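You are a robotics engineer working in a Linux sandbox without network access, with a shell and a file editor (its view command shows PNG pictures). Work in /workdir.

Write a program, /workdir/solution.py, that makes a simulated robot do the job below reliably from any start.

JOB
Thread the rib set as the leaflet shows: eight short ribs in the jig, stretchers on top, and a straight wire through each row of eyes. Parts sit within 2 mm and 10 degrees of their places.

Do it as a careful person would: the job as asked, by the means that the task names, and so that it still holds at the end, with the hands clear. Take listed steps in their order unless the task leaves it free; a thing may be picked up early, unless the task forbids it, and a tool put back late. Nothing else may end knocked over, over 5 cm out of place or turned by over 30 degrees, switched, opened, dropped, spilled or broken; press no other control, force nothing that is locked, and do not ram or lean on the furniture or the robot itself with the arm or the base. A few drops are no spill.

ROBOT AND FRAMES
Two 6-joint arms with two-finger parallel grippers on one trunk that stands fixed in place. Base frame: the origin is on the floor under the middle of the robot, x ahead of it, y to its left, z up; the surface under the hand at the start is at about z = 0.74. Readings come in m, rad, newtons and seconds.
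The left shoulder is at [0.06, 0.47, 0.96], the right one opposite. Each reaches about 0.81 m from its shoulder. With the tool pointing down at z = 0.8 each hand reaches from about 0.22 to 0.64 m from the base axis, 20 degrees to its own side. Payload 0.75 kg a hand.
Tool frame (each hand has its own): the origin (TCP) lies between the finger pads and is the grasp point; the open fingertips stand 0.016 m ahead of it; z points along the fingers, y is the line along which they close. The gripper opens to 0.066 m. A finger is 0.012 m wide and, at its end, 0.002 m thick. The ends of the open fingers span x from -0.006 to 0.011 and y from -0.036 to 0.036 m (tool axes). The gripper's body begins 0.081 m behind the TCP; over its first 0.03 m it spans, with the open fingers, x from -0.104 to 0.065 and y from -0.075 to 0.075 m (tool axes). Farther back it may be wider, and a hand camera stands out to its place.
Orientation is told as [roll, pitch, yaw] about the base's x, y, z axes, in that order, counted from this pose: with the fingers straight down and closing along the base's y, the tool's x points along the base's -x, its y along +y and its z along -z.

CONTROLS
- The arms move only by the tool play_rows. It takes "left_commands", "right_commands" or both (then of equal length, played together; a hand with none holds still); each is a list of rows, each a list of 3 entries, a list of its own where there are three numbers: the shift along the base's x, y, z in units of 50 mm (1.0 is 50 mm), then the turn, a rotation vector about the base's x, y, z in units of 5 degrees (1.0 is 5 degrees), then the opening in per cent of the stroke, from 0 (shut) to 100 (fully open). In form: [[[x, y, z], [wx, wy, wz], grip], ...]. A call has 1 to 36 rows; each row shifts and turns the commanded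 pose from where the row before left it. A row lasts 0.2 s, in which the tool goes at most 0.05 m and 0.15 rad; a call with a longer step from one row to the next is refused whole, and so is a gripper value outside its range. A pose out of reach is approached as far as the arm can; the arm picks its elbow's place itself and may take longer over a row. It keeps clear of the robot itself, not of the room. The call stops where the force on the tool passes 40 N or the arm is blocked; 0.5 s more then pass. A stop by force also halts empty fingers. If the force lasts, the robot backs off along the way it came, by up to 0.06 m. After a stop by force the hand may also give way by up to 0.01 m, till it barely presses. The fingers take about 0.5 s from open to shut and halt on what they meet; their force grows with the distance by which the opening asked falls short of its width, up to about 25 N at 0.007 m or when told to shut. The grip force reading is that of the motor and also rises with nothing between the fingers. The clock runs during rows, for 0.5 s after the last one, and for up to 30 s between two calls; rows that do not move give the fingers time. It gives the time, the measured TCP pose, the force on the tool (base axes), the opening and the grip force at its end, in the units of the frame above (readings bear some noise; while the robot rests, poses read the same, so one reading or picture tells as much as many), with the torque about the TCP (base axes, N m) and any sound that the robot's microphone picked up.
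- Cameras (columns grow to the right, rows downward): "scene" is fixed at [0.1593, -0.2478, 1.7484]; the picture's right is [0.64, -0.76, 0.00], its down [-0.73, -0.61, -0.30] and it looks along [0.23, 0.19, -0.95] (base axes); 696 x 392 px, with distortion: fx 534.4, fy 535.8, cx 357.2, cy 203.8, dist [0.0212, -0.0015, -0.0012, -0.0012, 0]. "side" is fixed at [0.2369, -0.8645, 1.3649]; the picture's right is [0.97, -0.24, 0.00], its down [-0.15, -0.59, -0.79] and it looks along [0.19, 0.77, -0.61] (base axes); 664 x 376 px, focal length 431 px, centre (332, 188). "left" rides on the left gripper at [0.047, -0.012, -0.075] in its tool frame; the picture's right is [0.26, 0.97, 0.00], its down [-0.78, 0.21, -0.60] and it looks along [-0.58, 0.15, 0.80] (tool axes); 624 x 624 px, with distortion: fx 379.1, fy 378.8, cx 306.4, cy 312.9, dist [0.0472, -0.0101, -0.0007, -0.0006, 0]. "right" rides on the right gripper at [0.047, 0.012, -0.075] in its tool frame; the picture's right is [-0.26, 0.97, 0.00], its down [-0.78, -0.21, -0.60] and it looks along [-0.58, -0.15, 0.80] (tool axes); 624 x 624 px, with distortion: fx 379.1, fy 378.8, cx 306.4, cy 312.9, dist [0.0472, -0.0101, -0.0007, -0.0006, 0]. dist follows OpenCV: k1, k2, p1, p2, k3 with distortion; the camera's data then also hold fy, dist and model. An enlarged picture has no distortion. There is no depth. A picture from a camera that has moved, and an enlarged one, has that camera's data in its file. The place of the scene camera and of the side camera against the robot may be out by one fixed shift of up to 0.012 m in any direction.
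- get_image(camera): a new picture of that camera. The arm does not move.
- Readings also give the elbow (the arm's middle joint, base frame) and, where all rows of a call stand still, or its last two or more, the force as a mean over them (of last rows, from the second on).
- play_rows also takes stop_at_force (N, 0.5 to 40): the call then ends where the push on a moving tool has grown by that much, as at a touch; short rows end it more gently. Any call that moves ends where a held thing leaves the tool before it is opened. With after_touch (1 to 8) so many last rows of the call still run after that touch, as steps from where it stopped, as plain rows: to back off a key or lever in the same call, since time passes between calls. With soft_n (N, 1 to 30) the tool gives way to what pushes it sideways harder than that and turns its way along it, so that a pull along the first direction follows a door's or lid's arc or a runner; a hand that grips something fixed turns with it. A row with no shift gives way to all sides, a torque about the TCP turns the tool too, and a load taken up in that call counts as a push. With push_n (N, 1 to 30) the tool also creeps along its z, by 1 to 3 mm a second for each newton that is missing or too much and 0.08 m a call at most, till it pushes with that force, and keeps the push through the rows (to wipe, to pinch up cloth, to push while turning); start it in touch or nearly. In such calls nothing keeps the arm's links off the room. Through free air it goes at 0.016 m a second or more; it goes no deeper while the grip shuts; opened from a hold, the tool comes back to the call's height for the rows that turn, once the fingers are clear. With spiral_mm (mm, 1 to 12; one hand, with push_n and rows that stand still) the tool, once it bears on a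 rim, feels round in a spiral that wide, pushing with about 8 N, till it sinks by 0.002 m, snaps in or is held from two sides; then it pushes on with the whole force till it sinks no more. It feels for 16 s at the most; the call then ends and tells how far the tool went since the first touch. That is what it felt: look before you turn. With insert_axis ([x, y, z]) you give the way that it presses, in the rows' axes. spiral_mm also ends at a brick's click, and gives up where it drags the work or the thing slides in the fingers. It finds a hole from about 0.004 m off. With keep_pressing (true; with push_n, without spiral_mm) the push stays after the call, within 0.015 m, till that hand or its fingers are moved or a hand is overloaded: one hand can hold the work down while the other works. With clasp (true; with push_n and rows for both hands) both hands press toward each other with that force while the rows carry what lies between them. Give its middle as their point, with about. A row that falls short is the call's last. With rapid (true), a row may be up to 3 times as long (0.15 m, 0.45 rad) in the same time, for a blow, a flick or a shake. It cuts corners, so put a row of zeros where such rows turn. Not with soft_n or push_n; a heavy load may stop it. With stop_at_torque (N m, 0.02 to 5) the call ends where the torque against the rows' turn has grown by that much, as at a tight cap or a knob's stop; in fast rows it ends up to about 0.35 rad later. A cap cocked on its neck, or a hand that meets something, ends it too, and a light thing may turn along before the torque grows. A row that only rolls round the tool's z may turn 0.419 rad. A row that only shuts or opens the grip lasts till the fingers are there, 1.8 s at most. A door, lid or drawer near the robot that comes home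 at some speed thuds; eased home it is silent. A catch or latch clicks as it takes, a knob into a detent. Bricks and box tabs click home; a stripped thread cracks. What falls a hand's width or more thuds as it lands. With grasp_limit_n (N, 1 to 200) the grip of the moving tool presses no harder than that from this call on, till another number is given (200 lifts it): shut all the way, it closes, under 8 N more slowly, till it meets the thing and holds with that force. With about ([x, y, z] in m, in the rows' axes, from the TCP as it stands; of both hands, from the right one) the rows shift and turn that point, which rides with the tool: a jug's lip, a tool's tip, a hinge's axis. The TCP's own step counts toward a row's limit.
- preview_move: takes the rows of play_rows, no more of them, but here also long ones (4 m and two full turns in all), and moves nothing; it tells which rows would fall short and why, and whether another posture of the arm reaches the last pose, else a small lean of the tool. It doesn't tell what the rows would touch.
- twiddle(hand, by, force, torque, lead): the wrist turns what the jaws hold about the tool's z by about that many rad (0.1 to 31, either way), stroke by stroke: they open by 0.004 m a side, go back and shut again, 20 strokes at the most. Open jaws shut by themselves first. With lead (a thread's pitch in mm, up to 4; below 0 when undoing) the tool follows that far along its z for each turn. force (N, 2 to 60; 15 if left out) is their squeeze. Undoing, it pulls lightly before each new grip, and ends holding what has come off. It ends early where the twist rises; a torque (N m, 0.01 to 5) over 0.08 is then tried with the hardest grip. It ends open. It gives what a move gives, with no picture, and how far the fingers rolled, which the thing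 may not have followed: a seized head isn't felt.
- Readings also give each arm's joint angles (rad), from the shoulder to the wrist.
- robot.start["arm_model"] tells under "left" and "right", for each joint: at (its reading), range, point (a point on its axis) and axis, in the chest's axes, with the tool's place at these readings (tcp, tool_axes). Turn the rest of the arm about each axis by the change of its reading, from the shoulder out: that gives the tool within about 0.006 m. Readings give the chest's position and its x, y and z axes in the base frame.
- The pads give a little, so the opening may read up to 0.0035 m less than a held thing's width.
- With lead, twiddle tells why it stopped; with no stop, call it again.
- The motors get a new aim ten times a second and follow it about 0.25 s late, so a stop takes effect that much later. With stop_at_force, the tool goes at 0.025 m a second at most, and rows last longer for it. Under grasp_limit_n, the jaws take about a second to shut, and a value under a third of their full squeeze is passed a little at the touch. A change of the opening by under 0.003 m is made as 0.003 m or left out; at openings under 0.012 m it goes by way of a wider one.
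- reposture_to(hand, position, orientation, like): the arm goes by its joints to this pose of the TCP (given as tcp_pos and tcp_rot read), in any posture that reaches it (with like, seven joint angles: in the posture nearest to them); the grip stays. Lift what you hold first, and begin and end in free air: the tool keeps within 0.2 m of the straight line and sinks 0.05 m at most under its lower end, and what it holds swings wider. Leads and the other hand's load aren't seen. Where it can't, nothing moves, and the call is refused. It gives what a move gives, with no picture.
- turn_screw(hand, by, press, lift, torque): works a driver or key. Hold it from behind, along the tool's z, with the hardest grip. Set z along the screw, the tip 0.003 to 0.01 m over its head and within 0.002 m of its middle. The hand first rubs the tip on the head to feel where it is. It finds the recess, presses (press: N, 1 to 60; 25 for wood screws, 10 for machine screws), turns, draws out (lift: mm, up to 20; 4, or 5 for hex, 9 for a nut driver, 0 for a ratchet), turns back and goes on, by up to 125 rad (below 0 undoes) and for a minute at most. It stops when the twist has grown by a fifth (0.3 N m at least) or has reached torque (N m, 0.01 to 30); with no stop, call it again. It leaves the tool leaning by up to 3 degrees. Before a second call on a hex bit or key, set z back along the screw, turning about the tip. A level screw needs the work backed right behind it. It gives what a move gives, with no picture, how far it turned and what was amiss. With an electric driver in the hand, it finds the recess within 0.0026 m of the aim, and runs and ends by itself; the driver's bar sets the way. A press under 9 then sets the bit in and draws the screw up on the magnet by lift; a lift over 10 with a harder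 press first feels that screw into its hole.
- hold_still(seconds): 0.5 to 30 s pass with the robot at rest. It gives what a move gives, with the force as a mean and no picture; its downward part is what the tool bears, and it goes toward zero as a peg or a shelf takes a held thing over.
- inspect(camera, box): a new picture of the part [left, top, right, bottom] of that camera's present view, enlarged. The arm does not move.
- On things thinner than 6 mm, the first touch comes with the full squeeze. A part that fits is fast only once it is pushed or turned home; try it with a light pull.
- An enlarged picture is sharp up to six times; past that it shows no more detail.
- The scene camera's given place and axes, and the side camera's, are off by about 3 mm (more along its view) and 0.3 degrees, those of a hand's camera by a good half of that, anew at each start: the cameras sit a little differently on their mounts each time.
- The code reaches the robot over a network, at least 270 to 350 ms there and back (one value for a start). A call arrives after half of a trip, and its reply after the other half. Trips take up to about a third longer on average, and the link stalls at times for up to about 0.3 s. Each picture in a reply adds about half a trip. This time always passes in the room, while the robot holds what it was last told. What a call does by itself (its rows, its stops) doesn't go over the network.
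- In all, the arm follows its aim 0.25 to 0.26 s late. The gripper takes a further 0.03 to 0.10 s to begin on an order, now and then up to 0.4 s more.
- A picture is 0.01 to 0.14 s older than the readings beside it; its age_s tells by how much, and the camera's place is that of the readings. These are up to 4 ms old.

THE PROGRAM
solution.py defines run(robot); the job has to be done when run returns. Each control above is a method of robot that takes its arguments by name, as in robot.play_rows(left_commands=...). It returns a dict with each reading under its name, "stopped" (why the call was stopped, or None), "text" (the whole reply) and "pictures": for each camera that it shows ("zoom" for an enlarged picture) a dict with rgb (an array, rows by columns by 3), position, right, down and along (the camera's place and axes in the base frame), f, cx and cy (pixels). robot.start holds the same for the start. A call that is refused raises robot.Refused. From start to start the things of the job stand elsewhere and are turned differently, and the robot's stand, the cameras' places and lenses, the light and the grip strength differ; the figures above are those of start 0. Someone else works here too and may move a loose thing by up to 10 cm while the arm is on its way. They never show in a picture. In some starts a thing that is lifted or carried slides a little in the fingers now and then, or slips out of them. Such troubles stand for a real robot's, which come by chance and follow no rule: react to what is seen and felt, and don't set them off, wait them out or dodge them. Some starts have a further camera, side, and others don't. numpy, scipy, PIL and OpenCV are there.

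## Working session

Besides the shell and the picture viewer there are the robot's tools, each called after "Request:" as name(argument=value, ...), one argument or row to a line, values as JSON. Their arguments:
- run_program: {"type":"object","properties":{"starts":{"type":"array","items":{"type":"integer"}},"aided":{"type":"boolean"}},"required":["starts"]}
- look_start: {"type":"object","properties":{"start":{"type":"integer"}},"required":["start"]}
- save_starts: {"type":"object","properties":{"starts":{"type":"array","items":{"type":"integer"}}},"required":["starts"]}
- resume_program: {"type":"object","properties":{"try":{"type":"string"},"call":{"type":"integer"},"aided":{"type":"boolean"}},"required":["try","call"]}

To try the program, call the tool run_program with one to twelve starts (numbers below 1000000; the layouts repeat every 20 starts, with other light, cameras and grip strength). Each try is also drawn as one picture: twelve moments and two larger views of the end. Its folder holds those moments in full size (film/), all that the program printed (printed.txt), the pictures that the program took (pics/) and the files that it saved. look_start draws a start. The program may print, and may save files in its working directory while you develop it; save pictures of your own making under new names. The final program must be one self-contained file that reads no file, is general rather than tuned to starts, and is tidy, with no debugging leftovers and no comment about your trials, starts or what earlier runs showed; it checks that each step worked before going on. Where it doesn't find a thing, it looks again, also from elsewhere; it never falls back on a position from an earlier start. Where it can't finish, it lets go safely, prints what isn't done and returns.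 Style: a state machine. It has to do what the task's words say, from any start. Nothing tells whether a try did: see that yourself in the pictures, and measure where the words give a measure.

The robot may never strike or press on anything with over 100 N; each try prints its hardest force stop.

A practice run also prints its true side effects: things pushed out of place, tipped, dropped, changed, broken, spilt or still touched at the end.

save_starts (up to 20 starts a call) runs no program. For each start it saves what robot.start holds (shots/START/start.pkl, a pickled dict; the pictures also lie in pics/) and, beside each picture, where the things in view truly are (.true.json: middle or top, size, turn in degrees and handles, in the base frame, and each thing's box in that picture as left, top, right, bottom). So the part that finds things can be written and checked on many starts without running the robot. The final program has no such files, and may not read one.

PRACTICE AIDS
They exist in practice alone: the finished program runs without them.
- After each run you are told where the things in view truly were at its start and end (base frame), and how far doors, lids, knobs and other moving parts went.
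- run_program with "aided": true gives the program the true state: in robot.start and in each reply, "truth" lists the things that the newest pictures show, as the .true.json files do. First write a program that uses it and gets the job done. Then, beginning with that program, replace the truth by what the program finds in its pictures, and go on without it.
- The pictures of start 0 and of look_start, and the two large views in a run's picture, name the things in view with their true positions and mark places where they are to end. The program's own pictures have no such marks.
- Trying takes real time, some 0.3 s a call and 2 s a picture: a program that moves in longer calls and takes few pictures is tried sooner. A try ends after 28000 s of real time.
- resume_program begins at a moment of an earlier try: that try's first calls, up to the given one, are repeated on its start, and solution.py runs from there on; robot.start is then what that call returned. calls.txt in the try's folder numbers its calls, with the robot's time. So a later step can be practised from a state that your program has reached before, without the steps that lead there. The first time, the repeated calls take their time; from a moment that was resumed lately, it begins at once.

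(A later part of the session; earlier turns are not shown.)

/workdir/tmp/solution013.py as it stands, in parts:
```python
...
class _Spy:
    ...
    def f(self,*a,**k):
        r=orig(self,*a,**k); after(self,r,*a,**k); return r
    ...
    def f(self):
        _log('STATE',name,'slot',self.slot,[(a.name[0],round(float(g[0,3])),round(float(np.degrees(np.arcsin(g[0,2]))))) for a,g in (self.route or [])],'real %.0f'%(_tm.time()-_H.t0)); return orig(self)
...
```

View /workdir/tmp/s1.png

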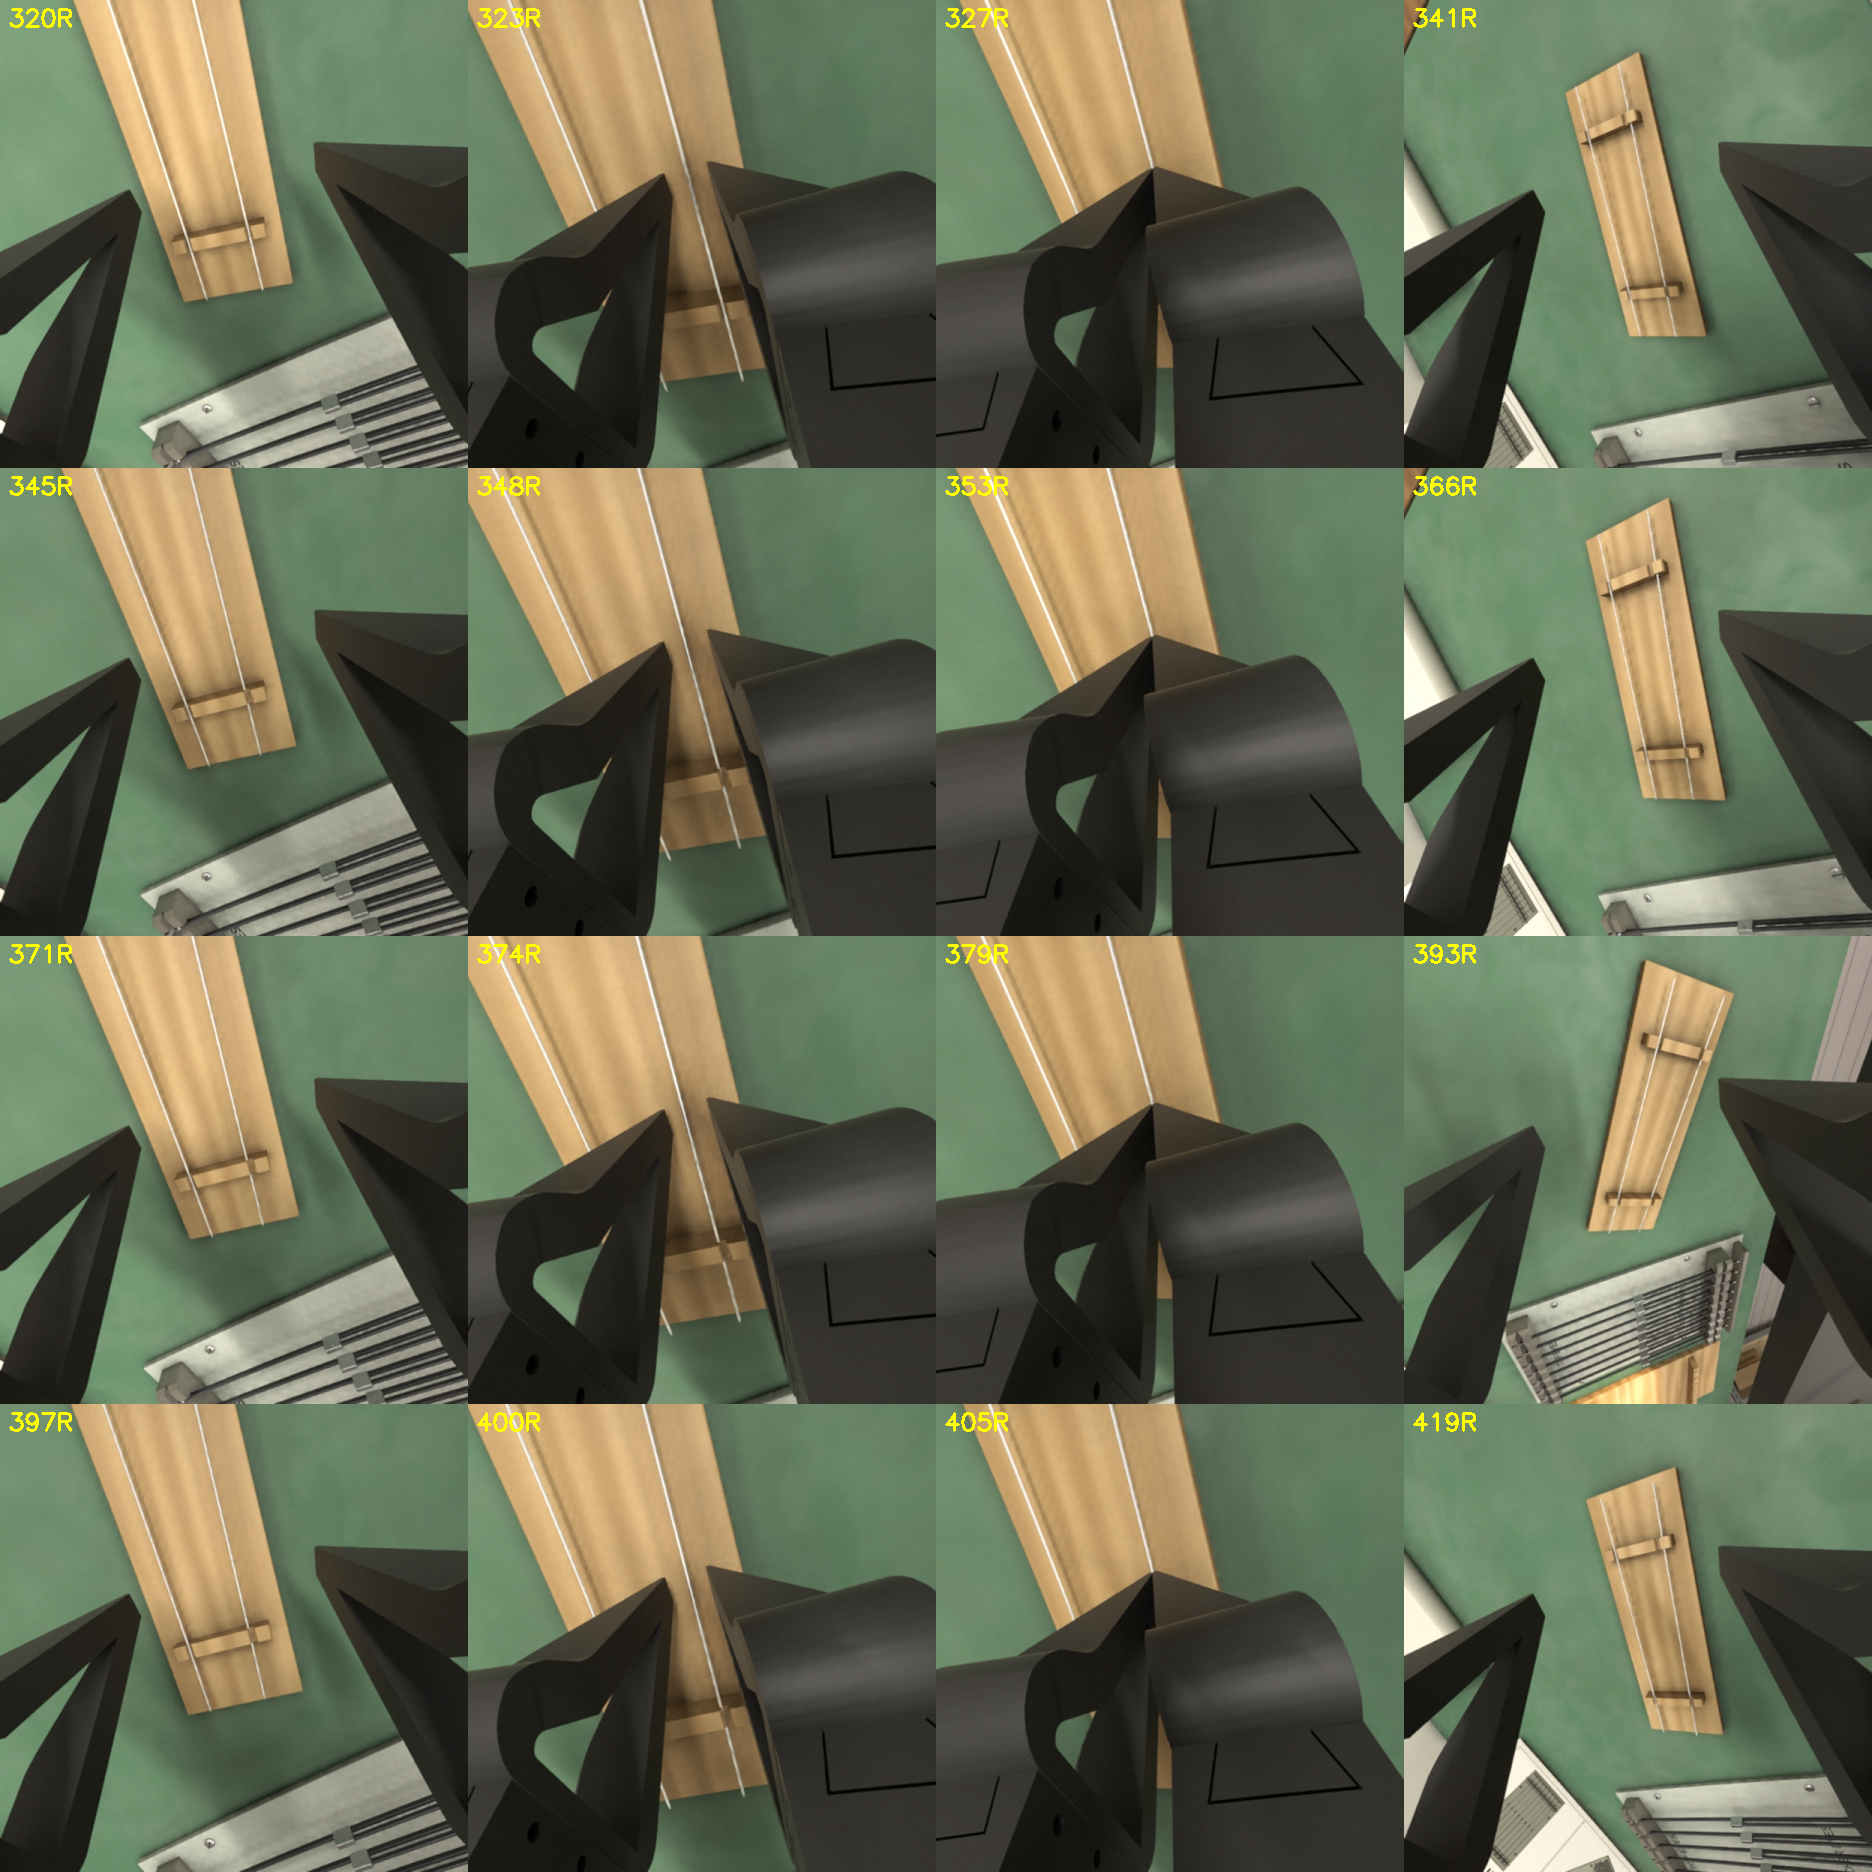

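View /workdir/tmp/s3.png

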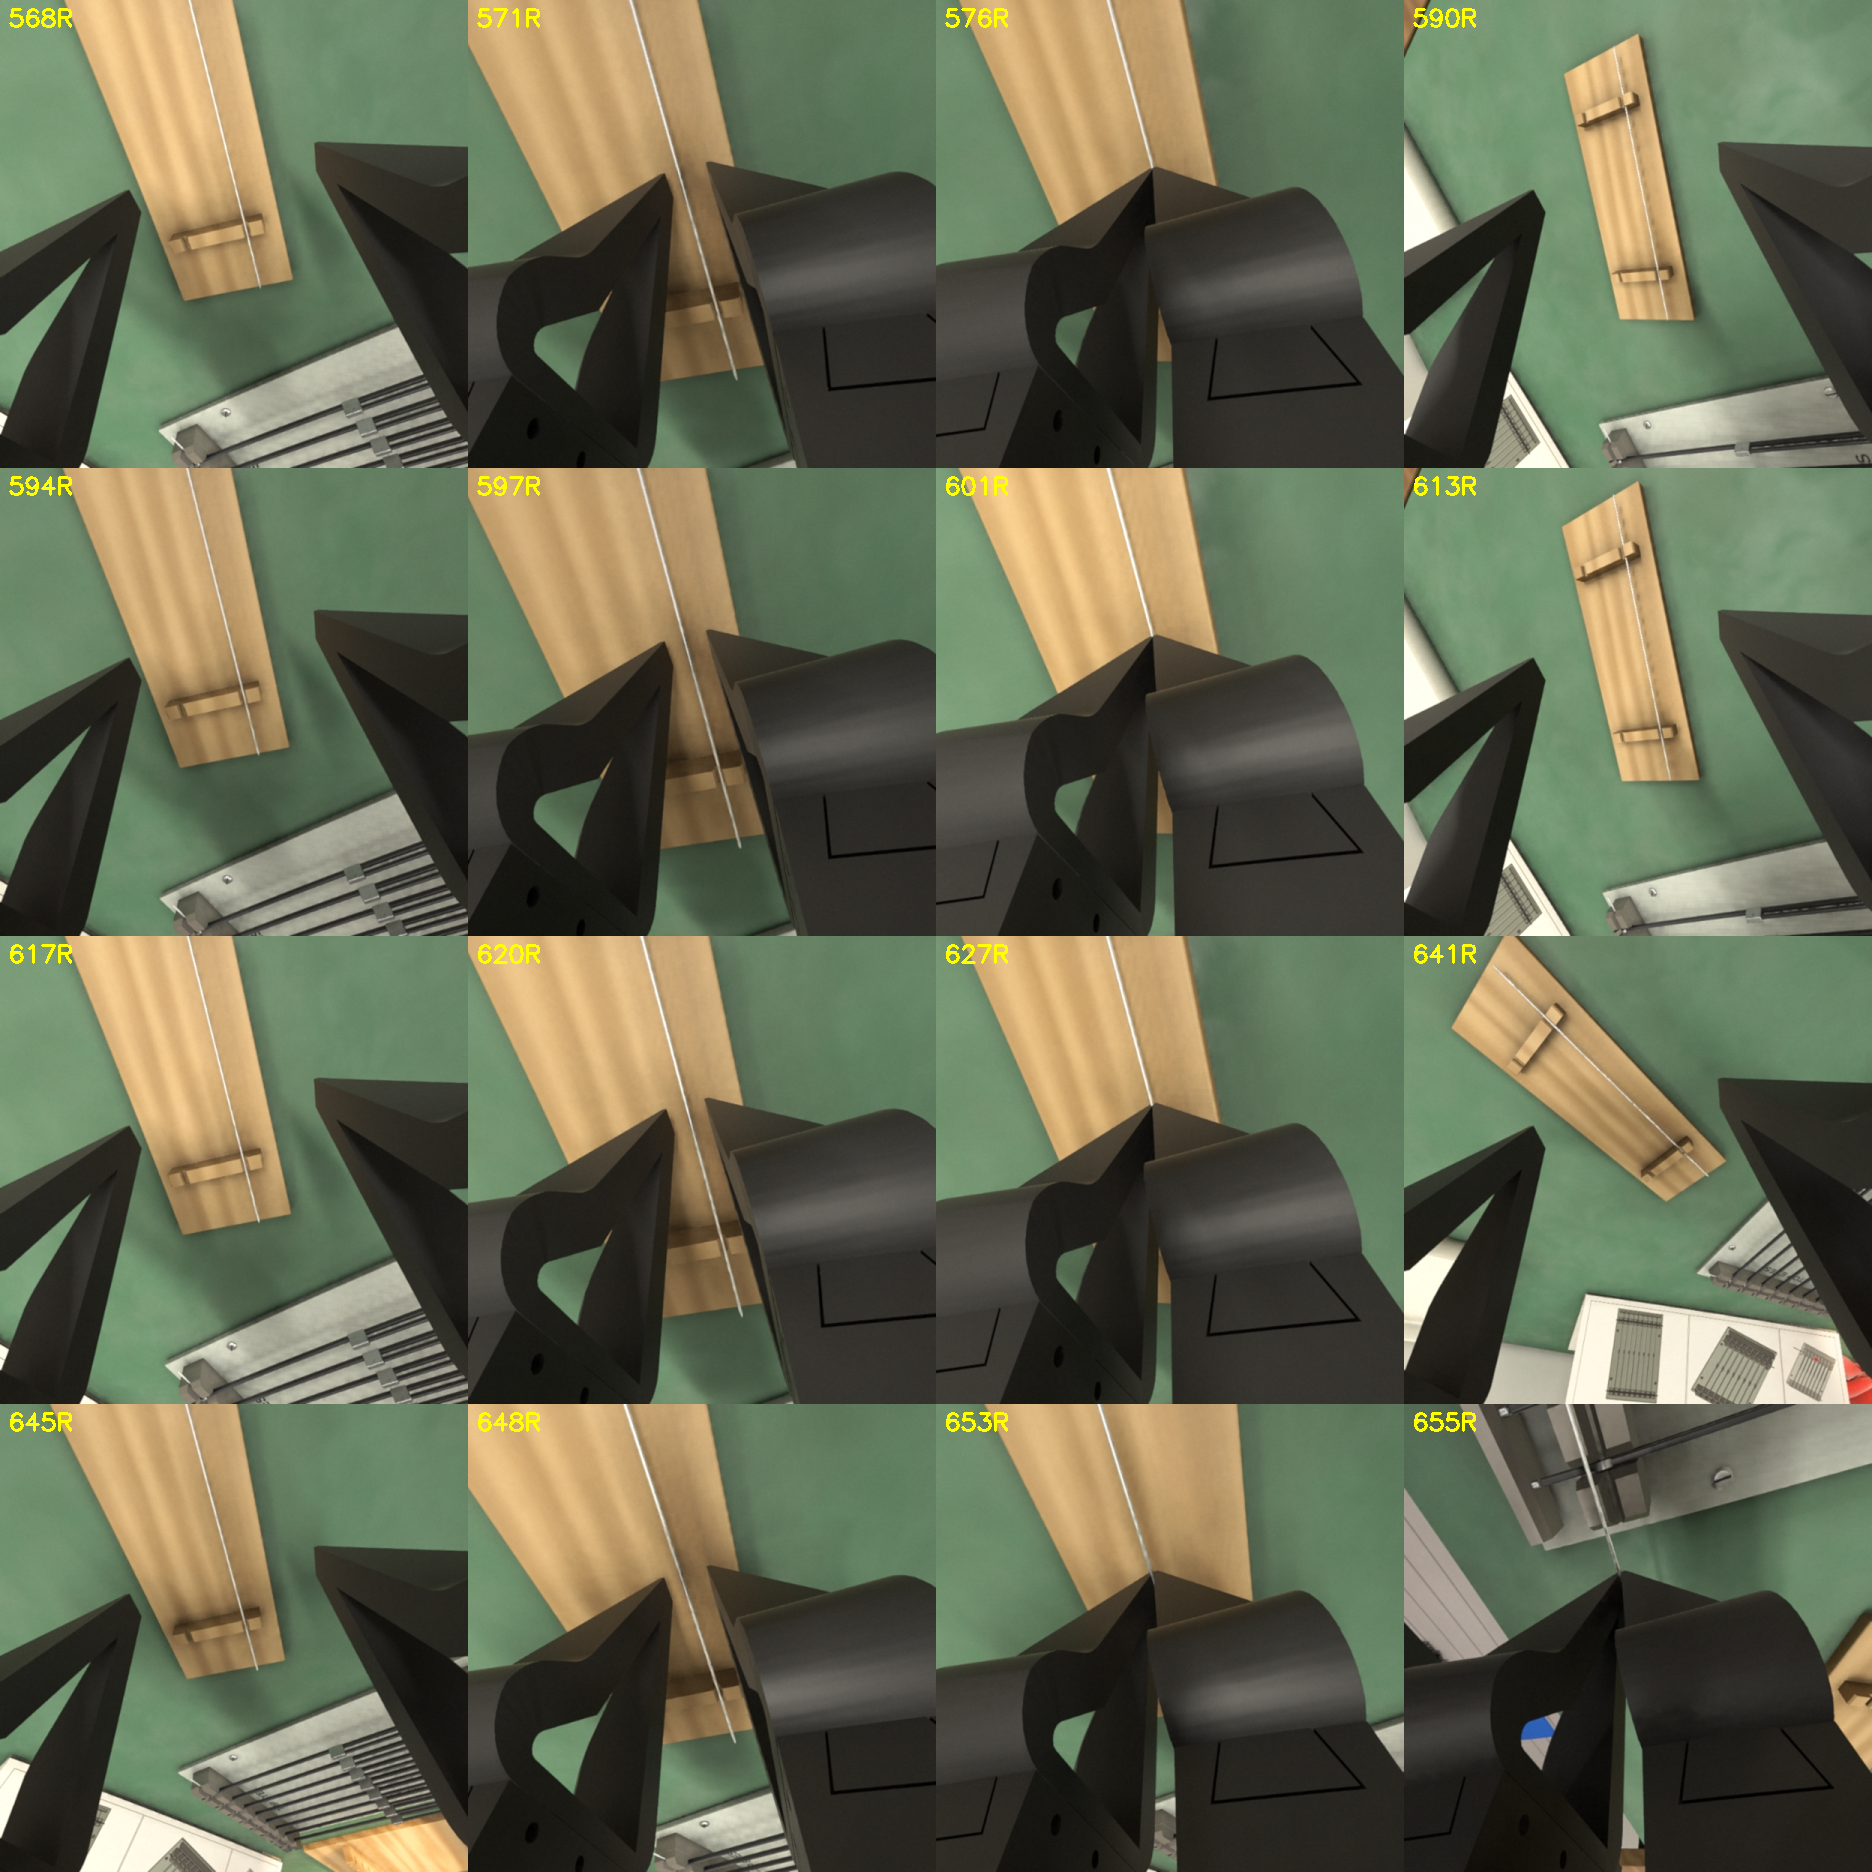

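```bash
cd /workdir && cat > tmp/zoomrail.py <<'E'
import cv2,numpy as np
ks='315 318 341 343 366 369 393 395 419 422 443 445 472 475 537 539 541 564 566 590 592 613 615 641 643'.split()
ims=[]
for k in ks:
    im=cv2.imread(f'runs/045_start410720/pics/{k}_right.png'); f=im.astype(int)
    m=((f[...,2]-f[...,0]>50)&(f[...,2]>f[...,1]+15)&(f[...,1]>80)).astype(np.uint8); m=cv2.morphologyEx(m,cv2.MORPH_CLOSE,np.ones((9,9)))
    n,l,st,c=cv2.connectedComponentsWithStats(m); i=1+np.argmax(st[1:,4]); pts=np.argwhere(l==i)[:,::-1].astype(np.float32)
    (cx,cy),(w,h),a=cv2.minAreaRect(pts)
    if w>h: a+=90; w,h=h,w
    a=(a+90)%180-90
    A=cv2.getRotationMatrix2D((cx,cy),a,760/h); A[:,2]+=np.array([105-cx,390-cy])
    o=cv2.warpAffine(im,A,(210,780),flags=cv2.INTER_CUBIC); cv2.putText(o,k,(8,26),0,.8,(0,255,255),2); ims.append(o)
ims=[ims[i] for i in (0,1,2,3,6,7,8,9,10,11,12,13,14,17,19,21,22,23)]
cv2.imwrite('tmp/s1.png',np.vstack([np.hstack(ims[:9]),np.hstack(ims[9:18])]))
E
python3 tmp/zoomrail.py; sed -n 285,310p runs/045_start410720/calls.txt | tr '\n' ';'; ls tmp/*.py | tr '\n' ' '
```

```text
285 742.6 s play_rows;286 744.6 s play_rows;287 749.0 s play_rows;288 749.5 s get_image;289 756.1 s play_rows;290 762.5 s play_rows;291 762.8 s get_image;292 770.1 s play_rows;293 774.0 s play_rows;294 774.4 s get_image;295 781.2 s play_rows;296 781.5 s get_image;297 788.7 s play_rows;298 789.0 s get_image;299 790.7 s play_rows;300 793.6 s play_rows;301 793.9 s get_image;302 795.6 s play_rows;303 797.5 s play_rows;304 799.4 s play_rows;305 799.7 s get_image;306 802.8 s play_rows;307 804.5 s play_rows;308 806.2 s play_rows;309 807.2 s play_rows;310 809.3 s play_rows;tmp/a.py tmp/b.py tmp/ban.py tmp/bcol.py tmp/c.py tmp/collect.py tmp/collect2.py tmp/conv.py tmp/creep.py tmp/d.py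 tmp/e.py tmp/e1.py tmp/e2.py tmp/e3.py tmp/e4.py tmp/e5.py tmp/ed1.py tmp/ends.py tmp/exp1.py tmp/exp10.py tmp/exp11.py tmp/exp11_body.py tmp/exp12.py tmp/exp2.py tmp/exp3.py tmp/exp4.py tmp/exp5.py tmp/exp6.py tmp/exp7.py tmp/exp8.py tmp/exp9.py tmp/exp9_head.py tmp/f.py tmp/final_v1.py tmp/final_v2.py tmp/final_v3.py tmp/final_v4.py tmp/g.py tmp/h1.py tmp/h2.py tmp/h3.py tmp/h4.py tmp/h5.py tmp/h6.py tmp/hcollect.py tmp/k1.py tmp/k2.py tmp/main010.py tmp/main011.py tmp/main012.py tmp/main013.py tmp/over.py tmp/passfit.py tmp/passfit2.py tmp/pic.py tmp/r1.py tmp/reach.py tmp/ribs.py tmp/rp.py tmp/rp2.py tmp/rp3.py tmp/rp4.py tmp/rp5.py tmp/rp6.py tmp/servo1.py tmp/servo2.py tmp/servo3.py tmp/servolib.py tmp/sheet2.py tmp/simpush.py tmp/simpush2.py tmp/solution013.py tmp/still.py tmp/v1.py tmp/v2.py tmp/v3.py tmp/v4.py tmp/v5.py tmp/wcollect.py tmp/wcollect2.py tmp/wt.py tmp/wt2.py tmp/x1.py tmp/x2.py tmp/zoomrail.py 
```

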